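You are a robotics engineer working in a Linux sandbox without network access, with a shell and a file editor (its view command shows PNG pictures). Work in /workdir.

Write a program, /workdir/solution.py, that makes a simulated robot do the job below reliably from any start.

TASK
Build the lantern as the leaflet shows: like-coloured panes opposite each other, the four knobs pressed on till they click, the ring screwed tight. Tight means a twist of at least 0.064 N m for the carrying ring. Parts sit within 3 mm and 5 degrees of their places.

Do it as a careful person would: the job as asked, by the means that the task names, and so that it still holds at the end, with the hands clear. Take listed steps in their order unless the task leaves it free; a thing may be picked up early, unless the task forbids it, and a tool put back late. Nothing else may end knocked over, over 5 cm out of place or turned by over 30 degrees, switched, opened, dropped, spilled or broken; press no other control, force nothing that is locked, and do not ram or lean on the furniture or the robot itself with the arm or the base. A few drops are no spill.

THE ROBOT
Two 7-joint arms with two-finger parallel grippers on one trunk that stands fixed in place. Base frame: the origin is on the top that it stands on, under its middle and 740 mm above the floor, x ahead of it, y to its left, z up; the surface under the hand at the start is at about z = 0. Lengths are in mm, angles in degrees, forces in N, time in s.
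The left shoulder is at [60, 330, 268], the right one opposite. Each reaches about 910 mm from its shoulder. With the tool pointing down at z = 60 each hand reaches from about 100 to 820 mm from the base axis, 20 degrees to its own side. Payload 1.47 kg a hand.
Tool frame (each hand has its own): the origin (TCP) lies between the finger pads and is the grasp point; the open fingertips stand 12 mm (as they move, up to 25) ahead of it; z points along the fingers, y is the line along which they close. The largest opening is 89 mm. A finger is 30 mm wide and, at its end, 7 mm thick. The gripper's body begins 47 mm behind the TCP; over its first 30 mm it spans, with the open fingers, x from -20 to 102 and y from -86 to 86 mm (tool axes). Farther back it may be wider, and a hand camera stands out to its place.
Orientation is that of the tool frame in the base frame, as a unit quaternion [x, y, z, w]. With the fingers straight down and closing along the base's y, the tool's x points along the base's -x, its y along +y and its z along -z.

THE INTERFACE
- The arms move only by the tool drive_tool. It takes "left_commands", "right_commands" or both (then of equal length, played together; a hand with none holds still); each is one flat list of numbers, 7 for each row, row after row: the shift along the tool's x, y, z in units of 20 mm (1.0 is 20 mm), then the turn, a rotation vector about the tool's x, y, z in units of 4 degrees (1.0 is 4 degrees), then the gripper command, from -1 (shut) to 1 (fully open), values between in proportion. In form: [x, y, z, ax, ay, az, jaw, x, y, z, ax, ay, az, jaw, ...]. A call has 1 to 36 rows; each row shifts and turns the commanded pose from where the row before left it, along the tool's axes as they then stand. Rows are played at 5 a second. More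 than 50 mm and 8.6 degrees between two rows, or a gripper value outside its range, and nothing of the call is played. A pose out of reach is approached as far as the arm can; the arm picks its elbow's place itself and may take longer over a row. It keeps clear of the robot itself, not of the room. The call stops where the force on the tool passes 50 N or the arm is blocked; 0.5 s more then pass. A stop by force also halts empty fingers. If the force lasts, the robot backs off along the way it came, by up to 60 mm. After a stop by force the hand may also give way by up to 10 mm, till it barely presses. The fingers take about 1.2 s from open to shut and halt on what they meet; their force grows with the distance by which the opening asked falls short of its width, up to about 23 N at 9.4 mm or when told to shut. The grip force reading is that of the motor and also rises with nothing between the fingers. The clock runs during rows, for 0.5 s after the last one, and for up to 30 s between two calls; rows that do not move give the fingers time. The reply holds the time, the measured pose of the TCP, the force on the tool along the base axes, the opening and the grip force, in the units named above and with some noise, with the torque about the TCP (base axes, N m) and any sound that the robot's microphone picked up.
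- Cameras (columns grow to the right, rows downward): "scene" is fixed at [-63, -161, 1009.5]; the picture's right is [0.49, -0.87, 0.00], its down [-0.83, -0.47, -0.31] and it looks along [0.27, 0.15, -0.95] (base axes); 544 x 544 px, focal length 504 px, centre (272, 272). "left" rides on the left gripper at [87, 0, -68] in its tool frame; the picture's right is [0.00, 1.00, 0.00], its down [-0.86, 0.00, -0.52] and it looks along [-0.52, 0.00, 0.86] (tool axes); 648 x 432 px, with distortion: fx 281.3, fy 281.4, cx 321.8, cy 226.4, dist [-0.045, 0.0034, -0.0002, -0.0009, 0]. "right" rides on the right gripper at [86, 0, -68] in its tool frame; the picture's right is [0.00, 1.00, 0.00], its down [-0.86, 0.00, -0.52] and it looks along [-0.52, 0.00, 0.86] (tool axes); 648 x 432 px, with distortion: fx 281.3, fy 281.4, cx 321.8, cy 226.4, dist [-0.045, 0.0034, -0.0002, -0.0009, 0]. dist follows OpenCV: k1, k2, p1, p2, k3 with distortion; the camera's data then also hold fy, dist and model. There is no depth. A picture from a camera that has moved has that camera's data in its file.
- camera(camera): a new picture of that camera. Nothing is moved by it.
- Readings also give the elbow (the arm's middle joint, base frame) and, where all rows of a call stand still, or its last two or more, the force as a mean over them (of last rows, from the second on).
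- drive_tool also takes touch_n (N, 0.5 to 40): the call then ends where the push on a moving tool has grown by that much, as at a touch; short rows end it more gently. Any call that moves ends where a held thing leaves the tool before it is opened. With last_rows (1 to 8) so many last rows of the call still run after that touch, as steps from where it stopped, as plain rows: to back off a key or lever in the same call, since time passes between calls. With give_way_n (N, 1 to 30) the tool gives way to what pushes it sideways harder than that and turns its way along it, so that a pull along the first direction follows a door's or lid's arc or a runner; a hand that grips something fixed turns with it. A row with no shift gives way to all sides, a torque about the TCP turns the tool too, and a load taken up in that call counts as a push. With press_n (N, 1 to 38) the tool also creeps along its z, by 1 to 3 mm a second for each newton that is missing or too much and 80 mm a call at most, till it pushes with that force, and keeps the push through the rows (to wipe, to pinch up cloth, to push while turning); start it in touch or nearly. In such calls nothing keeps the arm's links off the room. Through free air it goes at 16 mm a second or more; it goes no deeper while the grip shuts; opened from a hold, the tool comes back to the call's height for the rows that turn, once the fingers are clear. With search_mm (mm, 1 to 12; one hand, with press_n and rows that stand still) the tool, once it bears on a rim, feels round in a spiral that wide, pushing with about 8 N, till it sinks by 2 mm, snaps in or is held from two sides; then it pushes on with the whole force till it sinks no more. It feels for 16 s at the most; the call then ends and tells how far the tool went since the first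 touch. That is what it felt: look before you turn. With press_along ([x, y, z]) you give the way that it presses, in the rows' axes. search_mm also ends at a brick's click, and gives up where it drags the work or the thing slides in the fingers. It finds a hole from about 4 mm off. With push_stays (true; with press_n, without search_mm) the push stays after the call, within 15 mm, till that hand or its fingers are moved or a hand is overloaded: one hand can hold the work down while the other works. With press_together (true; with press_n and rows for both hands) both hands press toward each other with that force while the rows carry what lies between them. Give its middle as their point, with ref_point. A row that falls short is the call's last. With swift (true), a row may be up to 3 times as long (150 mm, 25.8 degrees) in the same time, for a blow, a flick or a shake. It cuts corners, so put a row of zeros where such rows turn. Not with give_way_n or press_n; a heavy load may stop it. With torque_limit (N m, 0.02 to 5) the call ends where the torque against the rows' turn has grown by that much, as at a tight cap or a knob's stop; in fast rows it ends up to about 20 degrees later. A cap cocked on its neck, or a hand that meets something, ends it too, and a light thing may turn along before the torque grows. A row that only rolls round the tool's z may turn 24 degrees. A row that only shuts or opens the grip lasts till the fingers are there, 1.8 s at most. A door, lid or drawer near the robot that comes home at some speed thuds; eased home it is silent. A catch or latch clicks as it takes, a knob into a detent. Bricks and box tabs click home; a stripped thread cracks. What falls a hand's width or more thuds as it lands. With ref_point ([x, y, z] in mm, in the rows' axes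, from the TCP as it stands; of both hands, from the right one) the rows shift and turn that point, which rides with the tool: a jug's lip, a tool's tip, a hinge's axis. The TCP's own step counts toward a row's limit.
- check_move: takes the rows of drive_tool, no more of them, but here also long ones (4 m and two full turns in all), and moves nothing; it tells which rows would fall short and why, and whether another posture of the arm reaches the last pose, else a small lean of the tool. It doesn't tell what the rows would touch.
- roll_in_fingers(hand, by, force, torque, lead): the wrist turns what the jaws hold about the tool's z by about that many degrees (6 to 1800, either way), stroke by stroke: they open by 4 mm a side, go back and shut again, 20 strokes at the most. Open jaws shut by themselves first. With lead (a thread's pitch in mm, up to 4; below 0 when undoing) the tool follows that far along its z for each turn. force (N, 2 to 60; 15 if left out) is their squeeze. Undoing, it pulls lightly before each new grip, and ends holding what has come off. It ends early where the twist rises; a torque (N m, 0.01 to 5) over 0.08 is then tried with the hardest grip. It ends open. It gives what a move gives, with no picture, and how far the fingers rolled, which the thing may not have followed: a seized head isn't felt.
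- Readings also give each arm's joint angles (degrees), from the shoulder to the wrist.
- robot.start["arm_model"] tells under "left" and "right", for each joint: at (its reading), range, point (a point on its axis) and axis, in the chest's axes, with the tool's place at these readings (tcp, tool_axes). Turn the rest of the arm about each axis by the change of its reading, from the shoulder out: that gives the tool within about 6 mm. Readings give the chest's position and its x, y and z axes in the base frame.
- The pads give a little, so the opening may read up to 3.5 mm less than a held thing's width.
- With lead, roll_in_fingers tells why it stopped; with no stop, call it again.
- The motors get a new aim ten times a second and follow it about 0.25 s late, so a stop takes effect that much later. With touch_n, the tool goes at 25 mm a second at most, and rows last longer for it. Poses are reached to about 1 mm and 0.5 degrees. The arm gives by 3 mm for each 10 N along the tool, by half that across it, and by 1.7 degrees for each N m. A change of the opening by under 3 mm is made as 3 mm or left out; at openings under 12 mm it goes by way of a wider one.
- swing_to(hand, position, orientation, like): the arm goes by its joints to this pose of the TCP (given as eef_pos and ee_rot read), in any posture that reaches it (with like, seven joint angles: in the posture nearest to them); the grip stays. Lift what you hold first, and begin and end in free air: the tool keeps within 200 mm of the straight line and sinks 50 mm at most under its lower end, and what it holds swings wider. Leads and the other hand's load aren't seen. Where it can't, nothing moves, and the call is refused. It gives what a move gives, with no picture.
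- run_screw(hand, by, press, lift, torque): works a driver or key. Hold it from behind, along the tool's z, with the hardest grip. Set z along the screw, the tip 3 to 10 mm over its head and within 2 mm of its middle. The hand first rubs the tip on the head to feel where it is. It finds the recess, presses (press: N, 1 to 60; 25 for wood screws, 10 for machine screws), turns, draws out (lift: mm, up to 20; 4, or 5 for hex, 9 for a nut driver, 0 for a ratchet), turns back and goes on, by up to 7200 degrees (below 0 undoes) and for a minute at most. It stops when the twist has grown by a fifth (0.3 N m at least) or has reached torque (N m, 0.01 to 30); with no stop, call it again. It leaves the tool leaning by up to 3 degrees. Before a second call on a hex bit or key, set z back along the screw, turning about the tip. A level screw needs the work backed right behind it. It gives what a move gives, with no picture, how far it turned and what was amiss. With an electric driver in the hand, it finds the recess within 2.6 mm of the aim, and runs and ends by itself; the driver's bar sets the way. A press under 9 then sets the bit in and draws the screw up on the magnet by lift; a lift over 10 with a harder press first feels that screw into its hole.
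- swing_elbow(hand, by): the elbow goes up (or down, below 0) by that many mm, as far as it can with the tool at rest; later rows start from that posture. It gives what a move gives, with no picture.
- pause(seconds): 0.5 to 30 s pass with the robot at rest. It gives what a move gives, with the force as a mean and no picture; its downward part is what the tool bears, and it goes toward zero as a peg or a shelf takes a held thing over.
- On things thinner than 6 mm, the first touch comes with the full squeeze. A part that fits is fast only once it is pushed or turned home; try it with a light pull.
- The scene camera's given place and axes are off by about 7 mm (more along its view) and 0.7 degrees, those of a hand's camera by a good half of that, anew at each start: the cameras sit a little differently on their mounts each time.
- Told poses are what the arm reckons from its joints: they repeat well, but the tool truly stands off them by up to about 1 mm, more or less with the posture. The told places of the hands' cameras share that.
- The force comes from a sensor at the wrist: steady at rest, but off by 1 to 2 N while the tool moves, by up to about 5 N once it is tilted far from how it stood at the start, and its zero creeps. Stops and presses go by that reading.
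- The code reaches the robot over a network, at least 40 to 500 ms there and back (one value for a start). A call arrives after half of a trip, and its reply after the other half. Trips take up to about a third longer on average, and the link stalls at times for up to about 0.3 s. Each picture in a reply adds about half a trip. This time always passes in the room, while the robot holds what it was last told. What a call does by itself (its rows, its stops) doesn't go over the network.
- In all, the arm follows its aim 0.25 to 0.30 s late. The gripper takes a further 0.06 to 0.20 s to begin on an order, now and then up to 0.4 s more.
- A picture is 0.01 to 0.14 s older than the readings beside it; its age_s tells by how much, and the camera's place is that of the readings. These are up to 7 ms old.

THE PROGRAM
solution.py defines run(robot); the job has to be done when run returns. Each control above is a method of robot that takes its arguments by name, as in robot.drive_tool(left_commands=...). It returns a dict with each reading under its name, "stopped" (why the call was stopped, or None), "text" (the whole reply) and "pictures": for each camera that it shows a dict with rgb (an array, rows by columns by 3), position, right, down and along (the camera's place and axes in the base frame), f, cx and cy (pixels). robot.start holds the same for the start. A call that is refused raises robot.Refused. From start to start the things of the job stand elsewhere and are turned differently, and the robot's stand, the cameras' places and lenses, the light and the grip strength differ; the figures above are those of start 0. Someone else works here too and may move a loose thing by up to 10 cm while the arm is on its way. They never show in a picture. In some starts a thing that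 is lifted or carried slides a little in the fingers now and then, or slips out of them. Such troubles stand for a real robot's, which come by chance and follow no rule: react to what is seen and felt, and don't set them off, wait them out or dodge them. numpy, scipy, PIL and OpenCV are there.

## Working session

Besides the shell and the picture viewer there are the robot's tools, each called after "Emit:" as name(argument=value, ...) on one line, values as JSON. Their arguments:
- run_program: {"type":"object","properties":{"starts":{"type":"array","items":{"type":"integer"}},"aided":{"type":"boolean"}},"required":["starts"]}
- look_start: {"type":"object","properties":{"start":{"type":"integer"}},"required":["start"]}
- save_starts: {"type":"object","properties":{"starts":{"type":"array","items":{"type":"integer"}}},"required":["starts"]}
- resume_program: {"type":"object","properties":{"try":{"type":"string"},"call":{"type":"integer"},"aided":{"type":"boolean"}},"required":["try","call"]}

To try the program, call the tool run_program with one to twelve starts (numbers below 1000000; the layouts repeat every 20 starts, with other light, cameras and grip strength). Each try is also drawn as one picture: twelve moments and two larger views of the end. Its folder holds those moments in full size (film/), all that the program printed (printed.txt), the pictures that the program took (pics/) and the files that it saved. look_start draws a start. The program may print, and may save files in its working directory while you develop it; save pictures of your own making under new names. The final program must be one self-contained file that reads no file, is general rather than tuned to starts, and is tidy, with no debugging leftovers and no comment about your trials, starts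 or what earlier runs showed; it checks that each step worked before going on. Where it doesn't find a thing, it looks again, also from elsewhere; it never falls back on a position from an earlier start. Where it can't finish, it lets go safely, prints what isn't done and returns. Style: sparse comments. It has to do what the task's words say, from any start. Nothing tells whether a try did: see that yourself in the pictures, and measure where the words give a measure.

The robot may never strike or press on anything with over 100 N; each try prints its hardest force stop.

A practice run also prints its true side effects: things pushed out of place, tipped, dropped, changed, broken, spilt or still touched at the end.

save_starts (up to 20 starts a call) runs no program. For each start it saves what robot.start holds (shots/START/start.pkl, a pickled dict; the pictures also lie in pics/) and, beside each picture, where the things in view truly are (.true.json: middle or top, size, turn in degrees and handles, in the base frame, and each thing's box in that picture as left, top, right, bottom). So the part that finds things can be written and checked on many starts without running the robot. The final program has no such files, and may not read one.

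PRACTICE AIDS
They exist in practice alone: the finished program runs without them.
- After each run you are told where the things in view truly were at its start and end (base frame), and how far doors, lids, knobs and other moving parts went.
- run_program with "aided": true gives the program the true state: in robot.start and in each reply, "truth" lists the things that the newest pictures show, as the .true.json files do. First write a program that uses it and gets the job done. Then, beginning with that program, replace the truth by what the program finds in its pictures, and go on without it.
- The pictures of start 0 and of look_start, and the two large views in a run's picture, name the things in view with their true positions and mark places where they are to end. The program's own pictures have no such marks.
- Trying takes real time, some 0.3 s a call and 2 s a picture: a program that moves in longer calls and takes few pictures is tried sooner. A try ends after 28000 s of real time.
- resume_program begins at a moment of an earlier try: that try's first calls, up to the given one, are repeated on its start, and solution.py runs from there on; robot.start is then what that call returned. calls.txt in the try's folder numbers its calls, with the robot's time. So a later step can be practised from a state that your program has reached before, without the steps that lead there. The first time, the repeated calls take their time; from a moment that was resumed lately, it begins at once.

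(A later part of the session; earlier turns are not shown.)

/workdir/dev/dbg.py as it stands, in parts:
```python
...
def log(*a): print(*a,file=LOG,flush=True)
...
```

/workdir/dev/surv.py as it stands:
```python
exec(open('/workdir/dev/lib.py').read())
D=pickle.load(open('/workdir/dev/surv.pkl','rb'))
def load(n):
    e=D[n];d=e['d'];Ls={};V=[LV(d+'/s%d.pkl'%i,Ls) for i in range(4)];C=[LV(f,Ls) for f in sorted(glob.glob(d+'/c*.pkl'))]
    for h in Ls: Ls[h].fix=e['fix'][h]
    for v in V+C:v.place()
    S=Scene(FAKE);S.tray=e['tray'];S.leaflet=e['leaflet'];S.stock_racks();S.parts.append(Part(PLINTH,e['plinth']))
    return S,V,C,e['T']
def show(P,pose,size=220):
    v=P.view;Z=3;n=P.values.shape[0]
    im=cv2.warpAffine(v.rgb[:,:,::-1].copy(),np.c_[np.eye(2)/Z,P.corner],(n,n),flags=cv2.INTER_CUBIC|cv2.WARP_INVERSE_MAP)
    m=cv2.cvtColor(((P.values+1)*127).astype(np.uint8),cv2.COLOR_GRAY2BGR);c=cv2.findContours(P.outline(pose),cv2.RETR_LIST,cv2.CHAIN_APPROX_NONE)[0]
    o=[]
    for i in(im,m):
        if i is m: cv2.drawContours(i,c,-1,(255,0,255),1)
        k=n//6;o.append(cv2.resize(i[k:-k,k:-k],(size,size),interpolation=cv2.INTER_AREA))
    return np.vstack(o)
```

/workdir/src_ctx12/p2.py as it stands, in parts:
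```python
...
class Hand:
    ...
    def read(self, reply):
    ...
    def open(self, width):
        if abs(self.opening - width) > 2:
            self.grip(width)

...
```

```bash
cd /workdir; cat dev/sh.py; sed -n 700,722p runs/025_start140/log.txt | cut -c1-170; python3 dev/sh.py 025_start140 98 99 102 100
```

```text
# python3 dev/sh.py RUN n1 n2 ... -> pics/m.png
import sys;sys.path.insert(0,'/workdir/dev')
from lib import *
a=sys.argv[1:];run=None;ims=[]
for x in a:
    if 'start' in x: run=x;continue
    v=RV(run,int(x));im=v.rgb[:,:,::-1].copy();cv2.putText(im,run[4:]+' '+os.path.basename(v.name)[:-4],(4,14),0,.5,(0,255,255),1);ims.append(im)
while len(ims)%2 and len(ims)>1: ims.append(ims[0]*0)
cv2.imwrite('/workdir/pics/m.png',np.vstack([np.hstack(ims[i:i+2]) for i in range(0,len(ims),2)]))
  857.6 l [339.8 108.3 305.2] e [-0.7  0.1  0.8] F [0.1 0.1 0.4] Tz 0.08 op 0.0 
  860.7 l [ 169.7 -249.1  290.2] e [0.9 0.4 0. ] F [-0.2  0.1  0.3] Tz 0.03 op 0.0 {'swing': [70.0, 11.0, 1.0, 100.0, 33.0, 59.0, -79.0]}
  863.9 l [ 169.2 -249.5  289.9] e [ 0.4  0.  -0.3] F [0.6 0.2 0.4] Tz 0.02 op 88.3 
  864.8 l [ 169.1 -249.6  289.9] e [ 0.3 -0.1  9.7] F [0.9 0.1 0.5] Tz 0.01 op 88.3  left hand out of reach, approached as far as the arm can: row 1 (row 1: the arm would
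 route right cost 23.0 (179.9 -276.3 280.2 | yaw 180.0 tilt 149.0 dir 180) [  36.  -46.  -17.  143.    1.  110. -153.]
  865.8 l [ 168.6 -249.1  300.4] e [-0.2  0.4 10.2] F [-0.4 -0.1  0.8] Tz 0.03 op 88.3 
  869.2 l [251.2 540.5 399.7] e [ 1.2  0.5 -0.3] F [-0.2  0.5  0.4] Tz 0.0 op 88.3 {'swing': [-17.0, -38.0, -19.0, 120.0, -11.0, 97.0, -153.0]}
  871.2 r [ 179.4 -276.1  290.2] e [-0.5  0.2  0. ] F [ 1.2 -0.2  0.2] Tz -0.01 op 88.8 {'swing': [36.0, -46.0, -17.0, 143.0, 1.0, 110.0, -153.0]}
  872.5 r [ 179.9 -276.9  280.5] e [ 0.  -0.6  0.3] F [1.  0.  0.3] Tz 0.0 op 88.8 
  pic 074_view
  ident knob [ 143.4 -276.9   10.5]  tilt 134.0 dir 105) lean False 276/281 fill 0.98 con 1.44
  loose knob at [ 143.4 -276.9   10.5] tilt 134 dir 105 TRUE d [ 0.4 -0.9  2.5] tilt 87 yaw -167.0
 route left cost 22.0 (147.0 -277.0 30.7 | yaw 37.3 tilt 152.0 dir -143) [60. 12. -0. 97. 30. 70. 86.]
  880.3 r [ 179.7 -275.8  289.8] e [-0.2  0.5 -0.4] F [0.7 0.  0.3] Tz 0.0 op 88.8 
  882.4 r [ 249.3 -540.3  400. ] e [-0.7 -0.3  0. ] F [ 0.9 -0.1 -0.1] Tz 0.0 op 88.8 {'swing': [-17.0, -38.0, -19.0, 120.0, -11.0, 97.0, -153.0]}
  888.1 l [ 253.1 -196.5  279.3] e [ 0.7  0.3 -0.5] F [-0.1  0.2  0.5] Tz 0.03 op 88.3 {'swing': [60.0, 12.0, -0.0, 97.0, 30.0, 70.0, 86.0]}
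  890.8 l [ 252.5 -196.6  279.5] e [ 0.1  0.2 -0.3] F [-0.3  0.2  0.4] Tz 0.04 op 35.1 
  893.3 l [ 166.  -263.    74.6] e [ 0.3 -0.2 -0.2] F [-0.2  0.3  0.6] Tz 0.03 op 35.1 
  pic 075_grab_knob
  sight knob (149.3 -289.8 19.5 | yaw -137.9 tilt 134.0 dir 132) fill 0.12 con 0.29
FAILED the knob is no longer where it was
STEP search knob @893
 route left cost 8.8 (170.3 -250.0 277.2 | yaw -135.0 tilt 149.0 dir -135) [ 69.  11.   1. 100.  33.  59. -80.]
```

View /workdir/pics/m.png

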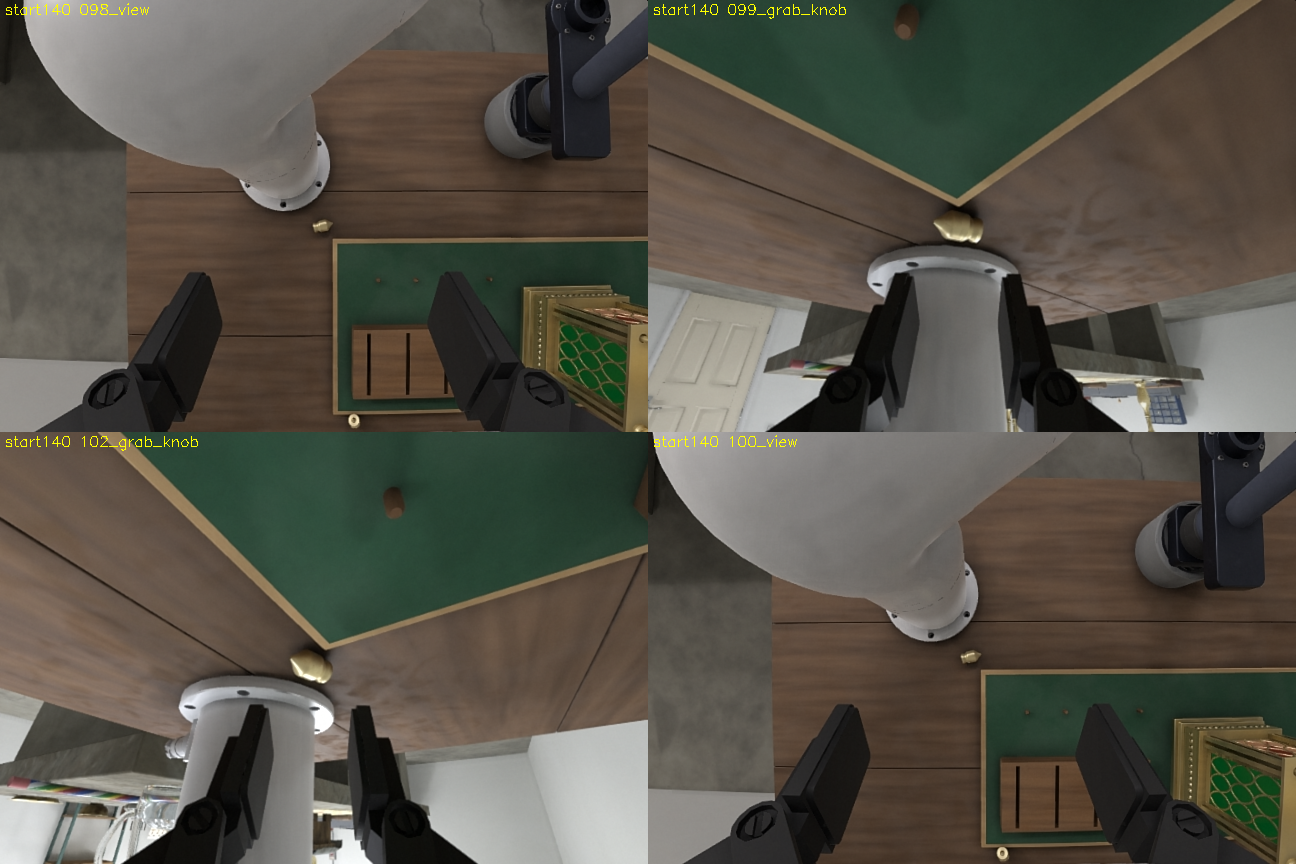

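```bash
cd /workdir; for s in 159 145 148; do echo == $s; n=$(grep -n -m1 -E "no (knob|ring) can be taken" runs/025_start$s/log.txt | cut -d: -f1); head -n $((n+6)) runs/025_start$s/log.txt | grep -E "^STEP|FAILED|TRUE|pic|route|flight|reach|DROP" | tail -n 22 | cut -c1-190; done
```

```text
== 159
  pic 079_held_knob
  held knob at [249.5  19.5  70.7] tilt 88 dir -1 TRUE d [0.5 0.5 0.7] tilt 87 yaw -102.0
STEP mount knob @1004
 route left cost 1.9 (252.8 96.7 170.4 | yaw 85.5 tilt 92.4 dir 76) [ 82.  20.  -5. 107. -37. 133. 150.]
  pic 080_over_knob
  held knob at [257.8 115.8 197.6] tilt 0 dir -49 TRUE d [ 0.8 -0.2  0.6] tilt 1 yaw -93.0
  pic 081_done_knob
  fitted knob at [257.4 114.  163. ] tilt 0 dir 0 TRUE d [0.4 0.  0. ] tilt 0 yaw -93.0
STEP click knob @1024
 route left cost 1.0 (254.5 102.7 191.4 | yaw 92.7 tilt 92.1 dir 76) [ 82.  19.  -5. 108. -37. 133. 150.]
STEP fetch knob @1036
 route left cost 7.6 (296.4 42.5 162.2 | yaw 90.0 tilt 149.0 dir 90) [ 62.   2.  -2. 108. -15.  97. 152.]
  pic 082_view
  loose knob at [296.   81.3  20. ] tilt 87 dir -148 TRUE d [-0.   0.3  0. ] tilt 92 yaw 123.0
STEP fetch knob @1074
FAILED no knob can be taken
STEP fetch knob @1074
FAILED no knob can be taken
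STEP fetch knob @1074
FAILED no knob can be taken
STEP fetch knob @1074
FAILED no knob can be taken
== 145
 route left cost 1.1 (480.0 349.1 287.2 | yaw -90.0 tilt 149.0 dir -90) [ -18.   -6.   -0.  115.   29.   83. -115.]
  pic 106_sweep
 route left cost 0.9 (480.0 179.1 287.2 | yaw -90.0 tilt 149.0 dir -90) [  6. -10.  -1. 122.  33.  69. -97.]
  pic 107_sweep
 route right cost 2.8 (320.0 -179.1 287.2 | yaw 90.0 tilt 149.0 dir 90) [ 10. -44.  -2. 148.  31.  74. -90.]
  pic 108_sweep
 route right cost 0.8 (320.0 -349.1 287.2 | yaw 90.0 tilt 149.0 dir 90) [ -28.  -35.   -1.  139.   26.   92. -122.]
  pic 109_sweep
 route right cost 0.6 (320.0 -519.1 287.2 | yaw 90.0 tilt 149.0 dir 90) [ -51.  -12.   -0.  119.   19.   98. -143.]
  pic 110_sweep
 route right cost 0.6 (480.0 -519.1 287.2 | yaw 90.0 tilt 149.0 dir 90) [ -38.   10.    0.   95.   24.   95. -129.]
  pic 111_sweep
 route right cost 0.6 (480.0 -349.1 287.2 | yaw 90.0 tilt 149.0 dir 90) [ -18.   -6.   -0.  115.   29.   83. -116.]
  pic 112_sweep
 route right cost 0.5 (480.0 -179.1 287.2 | yaw 90.0 tilt 149.0 dir 90) [  6. -10.  -1. 122.  33.  69. -97.]
  pic 113_sweep
  loose ring at [427.5  40.6   6.3] tilt 99 dir 48 TRUE d [ 0.5 -0.4  0.3] tilt 99 yaw -41.0
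FAILED no ring can be taken
STEP fetch ring @1177
 route right cost 3.8 (445.8 40.6 113.9 | yaw 180.0 tilt 160.0 dir 180) [  38.   26.    1.   75.   12.   95. -142.]
  pic 114_view
  loose ring at [428.1  41.3   6.3] tilt 99 dir 48 TRUE d [1.1 0.3 0.3] tilt 99 yaw -41.0
== 148
  held knob at [190.6  86.6  70.1] tilt 88 dir -18 TRUE d [-0.4 -0.4  0.1] tilt 87 yaw 81.0
STEP mount knob @1081
 route right cost 4.5 (242.7 -3.7 169.9 | yaw -108.2 tilt 92.3 dir -117) [ 76.  56. -26.  52.  -4. 162. 154.]
  pic 123_over_knob
  held knob at [233.8 -21.3 197.1] tilt 0 dir -61 TRUE d [-0.2 -0.3  0.1] tilt 1 yaw 47.0
  pic 124_done_knob
  fitted knob at [232.8 -20.8 163. ] tilt 0 dir 0 TRUE d [-0.2  0.2  0. ] tilt 0 yaw 46.0
STEP click knob @1081
 route right cost 2.6 (238.3 -10.6 191.5 | yaw -105.9 tilt 92.4 dir -118) [ 78.  53. -28.  57.  -3. 160. 154.]
STEP fetch ring @1081
 route right cost 6.7 (417.9 -62.7 118.9 | yaw -135.0 tilt 160.0 dir -135) [ 63.  13. -29.  95.   2.  94. 169.]
  pic 125_view
  loose ring at [402.4 -74.7   6.3] tilt 99 dir 23 TRUE d [-1.6  1.3 -6.7] tilt 120 yaw 108.0
FAILED no hand can get there
STEP fetch ring @1081
FAILED no ring can be taken
STEP fetch ring @1081
FAILED no ring can be taken
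STEP fetch ring @1081
FAILED no ring can be taken
STEP fetch ring @1081
FAILED no ring can be taken
```

```bash
cd /workdir; cat src/p2*; sed -n '/^# ----.*gripper/,$p' src/p1.py
```

```text
# ---------------------------------------------------------------- the arms

def flipped(joints):
    return abs(joints[4]) > 100 and joints[5] < 10


class Arm:
    """The kinematics of one arm, for many postures at once."""

    def __init__(self, model, chest):
        self.home, self.limits = np.array(model['at']), np.array(model['range'])
        self.points = np.array(model['point']) + chest
        self.axes = np.array(model['axis']) / length(model['axis'])[:, None]
        self.tool = shift(*(model['tcp'] + chest))
        self.tool[:3, :3] = Rotation.from_matrix(np.array(model['tool_axes']).T).as_matrix()

    def forward(self, joints):
        """The tool's poses, and a point on each joint's axis with that axis."""
        joints = np.atleast_2d(joints)
        poses, points, axes = np.tile(np.eye(4), (len(joints), 1, 1)), [], []
        for point, axis, angles in zip(self.points, self.axes, np.radians(joints - self.home).T):
            points.append(poses[:, :3, :3] @ point + poses[:, :3, 3])
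            axes.append(poses[:, :3, :3] @ axis)
            cross, angles = np.cross(np.eye(3), axis), angles[:, None, None]
            poses[:, :3, :3] = poses[:, :3, :3] @ (np.eye(3) + np.sin(angles) * cross + (1 - np.cos(angles)) * cross @ cross)
            poses[:, :3, 3] = points[-1] - poses[:, :3, :3] @ point
        return poses @ self.tool, np.stack(points, 1), np.stack(axes, 1)

    def strain(self, joints):
        """How awkward a posture is, and the slope of that."""
        low = np.maximum(0, self.limits[:, 0] + 25 - joints)
        high = np.maximum(0, joints - self.limits[:, 1] + 25)
        weights = np.array([0, 0.3, 1, 0, 0.1, 0, 0])
        return (weights * joints ** 2 + 8 * low ** 2 + 8 * high ** 2).sum(-1) / 1e3, weights * joints + 8 * (high - low)

    def solve(self, pose, seeds, rounds=40):
        joints = np.array(np.atleast_2d(seeds), float)
        for left in range(rounds, 0, -1):
            poses, points, axes = self.forward(joints)
            twist = Rotation.from_matrix(pose[:3, :3] @ poses[:, :3, :3].transpose(0, 2, 1)).as_rotvec()
            error = np.c_[pose[:3, 3] - poses[:, :3, 3], 200 * twist]
            slopes = np.concatenate([np.cross(axes, poses[:, None, :3, 3] - points), 200 * axes], 2)
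            undo = slopes @ np.linalg.inv(slopes.transpose(0, 2, 1) @ slopes + 50 * np.eye(6))
            change = np.degrees(undo @ error[..., None])
            if left > 6:
                ease = -0.25 * self.strain(joints)[1][..., None]
                change += np.clip(ease - undo @ slopes.transpose(0, 2, 1) @ ease, -60, 60)
            change = change[..., 0] * np.minimum(1, 20 / np.abs(change).max(1).clip(1e-9))
            joints = np.clip(joints + change, self.limits[:, 0] + 3, self.limits[:, 1] - 3)
        return joints[length(error) < 1]

    def postures(self, pose):
        """The distinct postures that reach a pose, the easiest first."""
        swivel = heading(pose[:3, 3] - 215 * pose[:3, 2] - self.points[0]) * self.axes[0, 2]
        wrists = ((0, 50), (0, -30), (90, 60), (-90, 60), (150, 60), (-150, 60))
        joints = self.solve(pose, [(swivel, 0, 0, 120, *wrist, roll) for wrist in wrists for roll in (-120, 0, 120)])
        found = []
        for posture in joints[np.argsort(self.strain(joints)[0])]:
            if all(np.abs(posture - other).max() > 25 for other in found):
                found.append(posture)
        return found

    def balls(self, joints):
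        """Balls that hold the forearm and the wrist in these postures: their middles and radii."""
        tools, points, axes = self.forward(joints)
        elbow, wrist, tail = points[:, 3], points[:, 5], tools[:, :3, 3] - 250 * tools[:, :3, 2]
        forearm = axes[:, 4] * ((elbow - wrist) * axes[:, 4]).sum(1, keepdims=True)
        middles = [elbow] + [wrist + forearm * share for share in span(1, 0, 0.2)] + [(wrist + tail) / 2, tail, tail + 40 * tools[:, :3, 2]]
        return np.vstack(middles), np.repeat([70, 65, 65, 68, 78, 84, 84, 68, 60, 54], len(tools))


class Hand:
    """One hand: its readings, the pose it was last told and what it holds."""

    def __init__(self, robot, name):
        self.robot, self.name = robot, name
        self.side = 1 if name == 'left' else -1
        self.arm = Arm(robot.start['arm_model'][name], np.array(robot.start['chest position']))
        self.base = self.arm.points[0]
        self.lens = Lens()
        self.part = self.held = self.bound_for = None
        self.way_out, self.barred, self.known_postures, self.heard = [], [], {}, ''
        self.parked = self.may_flip = False
        self.parking = flat(250, 540 * self.side, 400, 60 * self.side) @ DOWN
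        self.read(robot.start)
        self.aim = self.pose
        self.jaw = float(np.clip((self.opening - 43.9) / 44.9, -1, 1))

    def read(self, reply):
        self.pose = shift(*reply[self.name + '_eef_pos'])
        self.pose[:3, :3] = Rotation.from_quat(reply[self.name + '_ee_rot']).as_matrix()
        self.joints = np.array(reply[self.name + '_joint angles'])
        self.opening = reply[self.name + '_opening']
        self.force = np.array(reply[self.name + '_wrist_force'])
        self.torque = np.array(reply[self.name + '_ft_torque'])
        self.stopped = reply.get('stopped')
        self.leaning = 'blocked' in (self.stopped or '') or 'leant on' in reply.get('text', '')
        self.heard += ' '.join(line for line in reply.get('text', '').splitlines() if line.startswith('heard'))
        self.reply = reply  #D

    def postures(self, pose):
        """Postures for this pose or one very like it."""
        key = tuple(np.round(np.r_[pose[:3, 3] / 14, pose[:3, :3].ravel() * 14]))
        if key not in self.known_postures:
            self.known_postures[key] = self.arm.postures(pose)
        return [joints for joints in self.known_postures[key] if self.may_flip or not flipped(joints)]

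    def bars(self, goal, joints):
        """Whether a route like this one has proved impossible."""
        return any(np.abs(joints - route.joints).max() < 25 and alike(goal, route.goal) for route in self.barred)

    @property
    def roll(self):
        """The last joint's angle, counted about the tool's z."""
        return self.joints[6] * np.sign(self.arm.axes[6] @ self.arm.tool[:3, 2])

    @property
    def offering(self):
        return self.part is not None and self.part.state == 'offered'

    @property
    def slipping(self):
        """Whether a post or a pane has slid so far that it hangs by its very end."""
        return bool(self.bound_for) and self.part.kind in LONG and self.opening < UPRIGHT[self.part.kind][1] - 1

    def boxes(self):
        return gripper_boxes(self.pose, self.opening) + [cylinder(shift(*middle), radius, -radius, radius)
                                                         for middle, radius in zip(*self.arm.balls(self.joints))]

    def effort(self, joints):
        return np.abs(joints - self.joints).max() / 100 + 1.5 * self.parked

    def rows(self, start, end, step, twist):
        change = rotation_between(start, end)
        count = int(np.ceil(max(1, apart(start, end) / step, length(change) / twist)))
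        move = (end[:3, 3] - start[:3, 3]) / count / 20
        return [[*(move @ between(start, end, i / count)[:3, :3]), *(change / count / 4), self.jaw] for i in range(count)]

    def still(self, count):
        return [[0] * 6 + [self.jaw]] * count

    def drive(self, rows, **options):
        for first in range(0, len(rows), 36):
            commands = {self.name + '_commands': [float(value) for row in rows[first:first + 36] for value in row]}
            self.read(self.robot.drive_tool(**commands, **options))
            note(self, options)  #D
            if self.stopped:
                self.aim = self.pose
                break
        self.check_load()
        if options and self.leaning:
            raise Failed(f'the {self.name} arm meets something')

    def check_load(self):
        part = self.part
        if part and (self.opening < 1.2 or 'held thing left' in (self.stopped or '')):
            self.read(self.robot.pause(seconds=2))
            if self.opening < 1.2:
                part.lose(self.pose @ self.held)
                self.part = None
            raise Failed(f'the {part.kind.name} slipped')

    def go(self, pose, step=30, twist=8, wait=0, **options):
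        rows = self.rows(self.aim, pose, step, twist) + self.still(wait)
        self.aim = pose
        self.drive(rows, **options)

    def can_go(self, *poses):
        rows = [row for a, b in zip((self.aim,) + poses, poses) for row in self.rows(a, b, 120, 30)]
        reply = self.robot.check_move(**{self.name + '_commands': [float(value) for row in rows for value in row]})
        log('   check', reply['text']) if 'fall short' in reply['text'] else None  #D
        return self.name + ' hand would fall short' not in reply

    def grip(self, width):
        self.jaw = float(np.clip((width - 43.9) / 44.9, -1, 1)) if width else -1.0
        self.drive(self.still(1))

    def open(self, width):
        if abs(self.opening - width) > 2:
            self.grip(width)

    def swing(self, joints, pose=None):
        pose, self.stopped = self.arm.forward(joints)[0][0] if pose is None else pose, None
        try:
            self.read(self.robot.swing_to(hand=self.name, position=pose[:3, 3].tolist(), like=joints.tolist(),
                                          orientation=Rotation.from_matrix(pose[:3, :3]).as_quat().tolist()))
        except self.robot.Refused as error:
            log('   refused', joints.round(), error)  #D
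            return False
        self.aim = self.pose if self.stopped else pose
        note(self, {'swing': joints.round().tolist()})  #D
        self.check_load()
        return not self.stopped

    def look(self, tag=''):
        """A picture; the hand must be at rest and touch nothing."""
        reply = self.robot.camera(camera=self.name)
        view = View(reply['pictures'][self.name], self.lens, self.pose[:3, 3], self.opening)
        self.aim = view.tool
        keep(self, reply, view, tag)  #D
        return view


# ---------------------------------------------------------------- the gripper

DOWN = turn(y=180)
CAMERA = shift(86.5, 0, -68) @ turn(y=-31.18) @ turn(z=90)


def fingertip(opening):
    """How far the fingertips stand ahead of the TCP."""
    return np.sqrt(55 ** 2 - (opening / 2 - 8.93) ** 2) - 30


def gripper_boxes(tool, opening):
    """The fingertips and fingers first, then the linkage, body, camera and wrist."""
    end, half, boxes = fingertip(opening), opening / 2, []
    for x, width, z in ((15.5, 7, (end - 10, end)), (16, 14, (end - 40, end - 10)), (12, 30, (end - 62, end - 34))):
        boxes += [Box(tool, (-x, x), (side * half, side * (half + width)), z) for side in (1, -1)]
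    reach = 54 + 0.36 * opening
    return boxes + [Box(tool, (-9, 9), (-reach, reach), (-72, -38)), Box(tool, (-24, 32), (-53, 53), (-160, -47)),
                    Box(tool, (-57, -24), (-30, 30), (-120, -83)), Box(tool, (32, 105), (-20, 20), (-100, -53)),
                    cylinder(tool, 40, -215, -110)]


@lru_cache(None)
def gripper_cloud(opening):
    """Points on the gripper's skin in the tool frame, and the room that each should keep."""
    points, room = [], []
    for index, box in enumerate(gripper_boxes(np.eye(4), opening)):
        step, margin = ((3.5, 0), (6, 1), (10, 3), (14, 7))[min(index // 2, 3)]
        cloud = moved(box.pose, grid(*[span(-half, half, step) for half in box.half]))
        cloud = cloud[np.abs(box.distance(cloud)) < step / 4]
        points.append(cloud)
        room.append(np.full(len(cloud), margin))
    return np.vstack(points), np.concatenate(room)


def clearance(points, room, boxes, most=40.0):
    """By how much the points stay clear of the boxes beyond the room they should keep."""
    low, high = (points - np.c_[room]).min(0), (points + np.c_[room]).max(0)
    for box in boxes:
        extent = np.abs(box.pose[:3, :3]) @ box.half + most
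        if (box.pose[:3, 3] + extent > low).all() and (box.pose[:3, 3] - extent < high).all():
            most = min(most, (box.distance(points) - room).min())
    return most
```

```bash
cd /workdir; cat dev/mock.py; cat dev/dbg.py; ls shots | tr '\n' ' '; cat dev/rep.py; nproc
```

```text
# dry run of the planning on the surveyed layouts: python3 dev/mock.py [-v] n...
exec(open('/workdir/dev/surv.py').read())
SCENE=[None];KN={k.name:k for k in SMALL};OUT=[]
def log(*a):
    s=' '.join(map(str,a))
    if VERB[0]: print(s)
    if s.startswith(("FAILED","SITE","TIDY","  way")): OUT.append(s[:60] if s[0]!=" " else "h="+s.split()[3])
class MH(Hand):
    def go(s,pose,step=30,twist=8,wait=0,**o):
        for p in along(s.aim,pose,50)[1:]:
            j=s.arm.solve(p,s.joints,14)
            if len(j): s.joints=j[0]
            else: OUT.append('IK? '+s.name+ps(p))
        s.aim=s.pose=pose;s.stopped='touch' if o.get('touch_n')==4 else None
    def drive(s,rows,**o): s.heard='snap'
    def can_go(s,*p): return True
    def grip(s,w): s.opening=w if w else s.expect
    def swing(s,j,pose=None): s.stopped=None;s.aim=s.pose=s.arm.forward(j)[0][0] if pose is None else pose;s.joints=j;s.swings+=1;return True
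    def look(s,tag=''):
        class V: origin=moved(s.pose,CAMERA[:3,3]);tool=s.pose
        return V
    swings=0;expect=0
Hand=MH
class MJ(Job):
    def survey(s):
        S,V,C,T=load(s.n)
        for k,p,l in pickle.load(open('/workdir/dev/found.pkl','rb'))[s.n]:
            S.parts.append(Part(KN[k],p));S.parts[-1].leaning=l
        s.scene.tray,s.scene.leaflet,s.scene.parts=S.tray,S.leaflet,S.parts
        for p in S.of(PANE)[:2]: p.red=True
        s.plinth=S.of(PLINTH)[0];s.surveyed=True
    def inspect(s,p): s.views_of(p.middle,2);p.inspected=True
    def sight(s,v,part,pose): return s.site if part is s.plinth and s.carried else pose
    carried=False
    def set_down(s,h): Job.set_down(s,h);s.carried=True
    def sight_load(s,*a): pass
    sight_lantern=confirm=sight_load
    def reach(s,route,part):
        route.hand.expect=route.grasp.width
        if part.kind in SMALL and part.state!='fitted': OUT.append('%s%s%.0f'%(route.hand.name[0].upper(),part.kind.name[0],route.cost))
        return Job.reach(s,route,part)
    def lower(s,h,goal,fit): h.go(goal);h.heard='';OUT.append('>') if h.part.kind in SMALL else None
    def lay_down(s,h,t):
        p=h.part;up=p.upright;Job.lay_down(s,h,t);m=p.middle;k=p.kind;sl,ht=(0,k.half[2]) if up else k.lying
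        p.pose=k.pose((*m[:2],s.scene.level(m)+ht),heading(p.pose[:3,2]),sl);OUT.append('(%.0f,%.0f)'%tuple(m[:2]))
    def stroke(s,h,r,m): h.go(h.aim@turn(z=m/2));h.go(h.aim@turn(z=m/2));return m,s.seats[-1].turned>1500
    def search(s,p): p.sought=True
if __name__=='__main__':
  a=sys.argv[1:]
  if '-v' in a: VERB[0]=1;a.remove('-v')
  for n in [int(x) for x in a] or sorted(D):
    class RB:
        start=pickle.load(open('/workdir/shots/%d/start.pkl'%(n%20),'rb'))
        class Refused(Exception): pass
    J=MJ(RB);J.n=n;OUT.clear();t0=time.time()
    try: J.build();r='OK'
    except Failed as e: r='FAIL %s: %s'%(e,J.undone())
    J.finish()
    print(n,r,'%.0fs'%(time.time()-t0),'swings',sum(h.swings for h in J.hands),' '.join(OUT)[:900],flush=True)
import pickle, time
np.set_printoptions(suppress=True,linewidth=170,precision=1)
LOG=open('log.txt','w');NPIC=[0];SCENE=[None]
def log(*a): print(*a,file=LOG,flush=True)
def ps(p): return '(%.1f %.1f %.1f | yaw %.1f tilt %.1f dir %.0f)'%(*p[:3,3],heading(p[:3,0]),tilt(p),heading(p[:3,2]))
def note(h,o):
    r=h.reply;ex=[l.split('; the commanded pose')[0].replace('the force on the tool changed by as much as was asked','touch') for l in r['text'].split('\n') if not l.startswith(('left_','right_','chest','time','left joints','right joints'))]
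    log('  %5.1f'%r['time'],h.name[0],h.pose[:3,3],'e',h.pose[:3,3]-h.aim[:3,3],'F',h.force,'Tz',h.torque[2],'op',h.opening,{k:v for k,v in o.items() if k!='press_along'} or '',*ex)
def keep(h,r,v,tag):
    NPIC[0]+=1;n='%03d_%s'%(NPIC[0],tag);r=dict(r);r['state']={k:x for k,x in h.reply.items() if k not in('pictures','text','truth')}
    r['fix']=h.lens.fix.copy();r['felt']=h.lens.felt.copy();r['held']=h.held;S=SCENE[0];r['scene']=dict(tray=S.tray,leaflet=S.leaflet,parts=[(p.kind.name,p.pose,p.state,p.leaning,p.red) for p in S.parts]);r['offset']=np.median(h.lens.offsets,0);v.truth=r.get('truth');v.name=n
    pickle.dump(r,open(n+'.pkl','wb'));log('  pic',n)
def tlog(vs,p):
    vs=vs if isinstance(vs,list) else [vs];k={'ring':'carrying'}.get(p.kind.name,p.kind.name)
    T=[t for v in vs for t in (getattr(v,'truth',None) or []) if k in t['name']];s='  %s %s%s at %s tilt %.0f dir %.0f'%(p.state,p.kind.name,' LEAN'*bool(p.leaning),p.middle,tilt(p.pose),heading(p.pose[:3,2]))
    if T:
        t=min(T,key=lambda t:length(p.middle-t['centre']));s+=' TRUE d %s tilt %s yaw %s'%(p.middle-t['centre'],t.get('tilt'),t['yaw'])
    log(s)
0 1 10 11 12 13 14 15 16 17 18 19 2 3 4 5 6 7 8 9 def rep(f,*pairs):
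    f='/workdir/src/%s.py'%f;s=open(f).read()
    for a,b in zip(pairs[::2],pairs[1::2]):
        assert s.count(a)==1,(f,s.count(a),a)
        s=s.replace(a,b)
    open(f,'w').write(s)
def between(f,a,b,new):
    f='/workdir/src/%s.py'%f;s=open(f).read();i=s.index(a);j=s.index(b,i) if b else len(s)
    open(f,'w').write(s[:i]+new+s[j:])
2
```

```bash
cd /workdir; python3 dev/sh.py 025_start159 82 025_start145 114 025_start148 125 025_start143 158; grep -E "^STEP|FAILED|TRUE|route|flight|reach|check|refused|DROP|probe|pressed" runs/025_start145/log.txt | sed -n '/fetch ring/,$p' | grep -v "287.2" | cut -c1-200 | head -50
```

```text
STEP fetch ring @1073
 route left cost 1.7 (288.0 123.6 99.8 | yaw -135.0 tilt 172.0 dir -135) [  37.  -33.   -0.  141.    8.   73. -101.]
  loose ring at [282.7 118.2  18.3] tilt 99 dir 43 TRUE d [-0.3  0.2  0.3] tilt 99 yaw 133.0
STEP fetch ring @1087
 route left cost 2.2 (287.0 122.2 37.4 | yaw 42.9 tilt 180.0 dir -137) [ 42. -34.   0. 139.  -0.  74.  85.]
  loose ring at [282.1 117.8  18.3] tilt 99 dir 43 TRUE d [-0.9 -0.2  0.3] tilt 99 yaw 133.0
  held ring at [282.  117.1  67.5] tilt 97 dir 43 TRUE d [-1.  -0.9 -0.5] tilt 99 yaw 132.0
STEP mount ring @1110
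 route left cost 2.9 (321.9 -0.4 233.6 | yaw 43.9 tilt 82.4 dir -134) [  15.   14.    1.  122.   74.  114. -137.]
   refused [  15.   14.    1.  122.   74.  114. -137.] it found no way there; nothing moved
  held ring at [307.2 -15.5 263.9] tilt 0 dir -154 TRUE d [-0.8 -0.5 -1.1] tilt 2 yaw -44.0
  probe 0.0 0.0 short by 3.6 [ 0.  -0.1  0.1]
  pressed, short by 3.3
  fitted ring at [307.5 -15.2 229.1] tilt 0 dir 0 TRUE d [-119.5  -56.2  223.1] tilt 99 yaw -41.0
STEP screw ring @1137
 route left cost 1.6 (307.5 -15.2 252.7 | yaw -43.5 tilt 180.0 dir 47) [ 54. -10.   0. 110.  -0.  81.  11.]
  fitted ring at [308.4 -15.8 229.1] tilt 0 dir 0 TRUE d [-118.6  -56.8  223.1] tilt 99 yaw -41.0
FAILED the ring is not on its thread
STEP search ring @1155
FAILED no hand can get there
STEP fetch ring @1155
  loose ring at [427.5  40.6   6.3] tilt 99 dir 48 TRUE d [ 0.5 -0.4  0.3] tilt 99 yaw -41.0
FAILED no ring can be taken
STEP fetch ring @1177
 route right cost 3.8 (445.8 40.6 113.9 | yaw 180.0 tilt 160.0 dir 180) [  38.   26.    1.   75.   12.   95. -142.]
  loose ring at [428.1  41.3   6.3] tilt 99 dir 48 TRUE d [1.1 0.3 0.3] tilt 99 yaw -41.0
STEP fetch ring @1177
FAILED no ring can be taken
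STEP fetch ring @1177
FAILED no ring can be taken
STEP fetch ring @1177
FAILED no ring can be taken
STEP fetch ring @1177
FAILED no ring can be taken
STEP fetch ring @1177
FAILED no ring can be taken
STEP fetch ring @1177
FAILED no ring can be taken
STEP fetch ring @1177
FAILED no ring can be taken
STEP fetch ring @1177
FAILED no ring can be taken
STEP fetch ring @1177
FAILED no ring can be taken
STEP fetch ring @1177
FAILED no ring can be taken
```

View /workdir/pics/m.png

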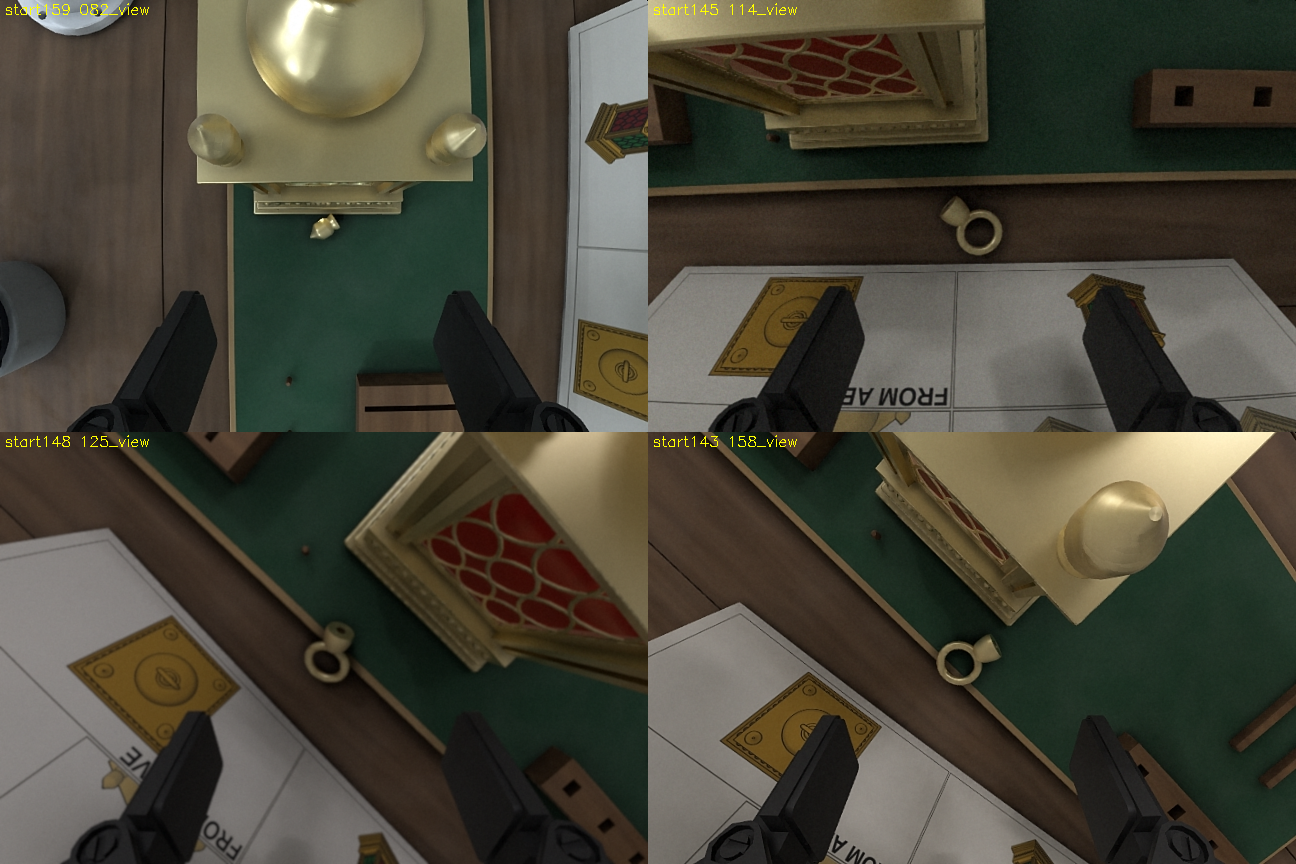

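```bash
cd /workdir; sed -n '/STEP mount ring/,/STEP screw/p' runs/025_start145/log.txt | cut -c1-200; for s in 154 158 147 153; do sed -n '/STEP mount ring/,/STEP screw/p' runs/025_start$s/log.txt | grep -E "held|probe|pressed|fitted"; done; grep -h -A3 "over_ring" runs/02[0-4]*/log.txt | grep held | head -20;  grep -h -B9 "done_ring" runs/02[0-4]*/log.txt | grep -E "probe|pressed" | head -30; ls runs/025_start145 | grep ring
```

```text
STEP mount ring @1110
 route left cost 2.9 (321.9 -0.4 233.6 | yaw 43.9 tilt 82.4 dir -134) [  15.   14.    1.  122.   74.  114. -137.]
  1115.3 l [287.7 121.1 275.5] e [ 0.7 -1.1 -0.3] F [-0.8 -0.6 -0.6] Tz 0.0 op 34.1 
   refused [  15.   14.    1.  122.   74.  114. -137.] it found no way there; nothing moved
  1118.6 l [302.8  79.6 501.4] e [-0.1  0.   0.3] F [-1.  -0.7 -0.6] Tz 0.11 op 34.1 {'swing': [20.0, -30.0, -0.0, 109.0, 38.0, 95.0, -27.0]}
  1121.6 l [322.4  -0.6 322.9] e [ 0.5 -0.2  0.4] F [-1.1 -0.8 -0.6] Tz 0.08 op 34.1 {'swing': [15.0, 14.0, 1.0, 122.0, 74.0, 114.0, -137.0]}
  1123.0 l [322.1  -0.8 268.1] e [ 0.2 -0.4  0.5] F [-1.  -0.7 -0.7] Tz 0.07 op 34.1 
  pic 099_over_ring
  held ring at [307.2 -15.5 263.9] tilt 0 dir -154 TRUE d [-0.8 -0.5 -1.1] tilt 2 yaw -44.0
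  1124.1 l [322.   -0.6 266.9] e [ 0.1 -0.2 -0.7] F [-1.  -0.8 -0.7] Tz 0.06 op 34.1 
  1125.6 l [322.3  -0.8 246.9] e [ 0.4 -0.4 -0.7] F [-1.3 -0.6 -0.6] Tz 0.1 op 34.1 {'touch_n': 5}
  1126.7 l [322.5  -0.6 245.9] e [ 1.  -0.6 -0.7] F [-1.2 -0.4 -0.5] Tz 0.13 op 34.1 {'touch_n': 5}
  1128.5 l [322.    0.2 237.6] e [0.5 0.2 0. ] F [-1.3  0.1  2.7] Tz 0.04 op 34.1 {'touch_n': 5}
  1129.7 l [322.    0.2 237.2] e [ 0.5  0.2 11.6] F [-1.  -0.9 -0.6] Tz 0.05 op 34.1 {'touch_n': 5} stopped in row 3 (left hand): touch
  probe 0.0 0.0 short by 3.6 [ 0.  -0.1  0.1]
  1132.0 l [322.6  -0.6 235.7] e [ 0.6 -0.8 -1.5] F [-0.7 -0.1 10.8] Tz 0.09 op 33.5 {'press_n': 11}
  1133.2 l [321.7   0.6 236.9] e [-1.   1.1 -3.6] F [-1.2 -0.7 -0.7] Tz 0.09 op 33.5 
  pressed, short by 3.3
  1134.3 l [321.8   0.5 236.9] e [ 0.1 -0.1  0. ] F [-1.1 -0.7 -0.2] Tz 0.08 op 48.4  heard: thud
  1135.8 l [321.9  -0.1 261.8] e [ 0.1  0.1 -0.1] F [-1.2 -0.3 -0.3] Tz 0.13 op 48.4 
  1136.9 l [322.   -0.2 267.9] e [0.1 0.2 0.3] F [-1.1 -0.5 -0.3] Tz 0.09 op 48.4 
  pic 100_done_ring
  fitted ring at [307.5 -15.2 229.1] tilt 0 dir 0 TRUE d [-119.5  -56.2  223.1] tilt 99 yaw -41.0
STEP screw ring @1137
  held ring at [260.7  37.7 263.9] tilt 0 dir 96 TRUE d [-1.3 -0.3 -1.1] tilt 1 yaw -65.0
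  probe 0.0 0.0 short by -0.5 [0.  0.2 1. ]
  fitted ring at [260.6  37.4 229.1] tilt 0 dir 0 TRUE d [-0.4  0.4 -0.9] tilt 0 yaw -65.0
  held ring at [300.2 116.1 263.7] tilt 0 dir -168 TRUE d [ 0.2  0.1 -0.3] tilt 2 yaw -131.0
  probe 0.0 0.0 short by -0.0 [0.1 0.2 0.8]
  fitted ring at [299.9 115.7 229.1] tilt 0 dir 0 TRUE d [-0.1 -0.3 -0.9] tilt 0 yaw -131.0
  held ring at [295.4  36.7 263.3] tilt 0 dir -51 TRUE d [-1.6 -0.3 -1.7] tilt 1 yaw -61.0
  probe 0.0 0.0 short by -0.6 [0.1 0.6 0.7]
  fitted ring at [296.2  36.8 229.1] tilt 0 dir 0 TRUE d [-0.8 -0.2 -0.9] tilt 0 yaw -61.0
  held ring at [290.5  66.3 263.5] tilt 0 dir -118 TRUE d [ 0.5  1.3 -1.5] tilt 1 yaw 150.0
  probe 0.0 0.0 short by 3.2 [-0.5 -0.7  1. ]
  pressed, short by 3.6
  probe 2.3 0.0 short by -0.8 [ 0.3 -0.5  1.2]
  fitted ring at [290.   65.9 229.1] tilt 0 dir 0 TRUE d [ 0.  -0.1 -0.9] tilt 0 yaw 150.0
  held ring at [290.8 136.1 263.4] tilt 0 dir 156 TRUE d [ 0.8  1.1 -0.6] tilt 0 yaw 157.0
  held ring at [332.2  56.4 263.2] tilt 0 dir 152 TRUE d [-0.8  0.4 -0.8] tilt 1 yaw 42.0
  held ring at [278.1  16.7 263.7] tilt 0 dir -75 TRUE d [ 0.1  0.7 -0.3] tilt 1 yaw -174.0
  held ring at [298.7  47.4 263.9] tilt 0 dir 42 TRUE d [-1.3  0.4 -0.1] tilt 1 yaw -106.0
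  held ring at [309.2  48.9 263.2] tilt 0 dir 154 TRUE d [ 0.2  0.9 -0.8] tilt 1 yaw 148.0
  held ring at [260.4 117.3 263.6] tilt 0 dir 4 TRUE d [ 0.4  0.3 -1.4] tilt 1 yaw 162.0
  held ring at [293.4 154.  263.9] tilt 0 dir -91 TRUE d [ 0.4  2.  -0.1] tilt 2 yaw 159.0
  held ring at [290.6 125.8 263.5] tilt 0 dir -36 TRUE d [-1.4 -0.2 -1.5] tilt 1 yaw -70.0
  held ring at [290.7  45.9 263.3] tilt 0 dir 137 TRUE d [ 0.7  1.9 -0.7] tilt 0 yaw 158.0
  held ring at [292.4  86.2 263.5] tilt 0 dir 55 TRUE d [-0.6  0.2 -1.5] tilt 1 yaw -139.0
  pressed, short by 4.8
  probe 2.3 0.0 short by 0.1 [-0.2 -0.4  1.7]
  probe 0.0 0.0 short by -0.4 [0.  0.1 0.5]
  pressed, short by 4.4
  probe 2.3 0.0 short by 0.6 [-0.1 -0.9  1. ]
  probe 0.0 0.0 short by 0.1 [1.  0.7 0.8]
  pressed, short by 4.1
  probe 2.3 0.0 short by -0.2 [0.  0.1 1.4]
  probe 0.0 0.0 short by -0.4 [-0.5  0.3  1.4]
  probe 0.0 0.0 short by -0.5 [ 0.4  1.  -2.4]
  probe 0.0 0.0 short by -0.7 [ 0.4 -0.1  1.6]
  probe 0.0 0.0 short by -0.3 [0.1 0.6 0.5]
  pressed, short by 3.6
  probe 2.3 0.0 short by -0.5 [-0.4 -0.8  1.2]
097_grab_ring.pkl
098_held_ring.pkl
099_over_ring.pkl
100_done_ring.pkl
101_ring.pkl
```

```bash
cd /workdir; python3 - <<'E'
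import re,glob
for kind in ('knob','burner','roof'):
  out=[]
  for f in sorted(glob.glob('runs/02[1-5]*/log.txt')):
    t=open(f).read()
    for m in re.finditer(r'STEP mount %s.*?(?=STEP)'%kind,t,re.S):
        b=m.group(0);sh=re.findall(r'short by (-?[\d.]+)',b);tr=re.findall(r'fitted \w+.*TRUE d \[(.*?)\] tilt (\w+)',b)
        if sh: out.append((float(sh[-1]),len(sh),f[5:17],tr[:1],'FAILED' in b))
  out.sort();print(kind,len(out),[o[0] for o in out])
  for o in out:
    if o[1]>2 or o[0]>1.5 and kind=='knob' or o[4] or o[3] and max(abs(float(x)) for x in o[3][0][0].split())>2.5: print('  ',o)
E
```

```text
knob 83 [-3.5, -3.3, -3.2, -3.2, -3.2, -2.9, -2.9, -2.8, -2.7, -2.7, -2.7, -2.7, -2.7, -2.7, -2.7, -2.5, -2.5, -2.5, -2.4, -2.4, -2.4, -2.4, -2.4, -2.3, -2.3, -2.3, -2.1, -2.1, -2.1, -2.1, -2.1, -2.0, -1.9, -1.9, -1.9, -1.9, -1.9, -1.9, -1.8, -1.8, -1.8, -1.8, -1.6, -1.6, -1.6, -1.5, -1.5, -1.4, -1.4, -1.4, -1.4, -1.3, -1.1, -1.0, -0.9, -0.9, -0.9, -0.8, -0.8, -0.7, -0.7, -0.6, -0.6, -0.6, -0.6, -0.6, -0.5, -0.5, -0.5, -0.4, -0.4, -0.4, -0.3, -0.1, -0.1, -0.1, 0.1, 0.4, 1.4, 1.5, 1.7, 10.6, 11.2]
   (-0.7, 1, '021_start85/', [(' 0.4 17.9  7. ', '92')], False)
   (1.7, 1, '022_start111', [('0.6 1.2 0. ', '0')], False)
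   (10.6, 22, '021_start85/', [], True)
   (11.2, 29, '021_start85/', [], True)
burner 26 [-1.5, -1.3, -1.2, -1.2, -1.2, -1.1, -1.1, -1.1, -1.0, -0.9, -0.9, -0.9, -0.9, -0.8, -0.8, -0.8, -0.6, -0.5, -0.5, -0.5, -0.4, -0.3, -0.2, -0.2, -0.2, -0.0]
roof 34 [-0.6, -0.5, -0.3, -0.3, -0.1, -0.1, 0.0, 0.0, -0.0, 0.1, 0.1, 0.2, 0.4, 0.5, 0.6, 0.6, 0.6, 0.7, 0.8, 1.2, 1.5, 5.2, 9.1, 12.0, 14.7, 15.1, 16.0, 18.3, 18.4, 18.5, 18.8, 18.9, 22.2, 22.5]
   (9.1, 33, '021_start87/', [], True)
   (12.0, 24, '021_start87/', [], True)
   (14.7, 17, '021_start87/', [], True)
   (15.1, 17, '021_start87/', [], True)
   (16.0, 17, '021_start87/', [], True)
   (18.3, 17, '021_start87/', [], True)
   (18.4, 17, '021_start87/', [], True)
   (18.5, 17, '021_start87/', [], True)
   (18.8, 17, '021_start87/', [], True)
   (18.9, 17, '021_start87/', [], True)
   (22.2, 1, '021_start87/', [], True)
   (22.5, 1, '021_start87/', [], True)
```

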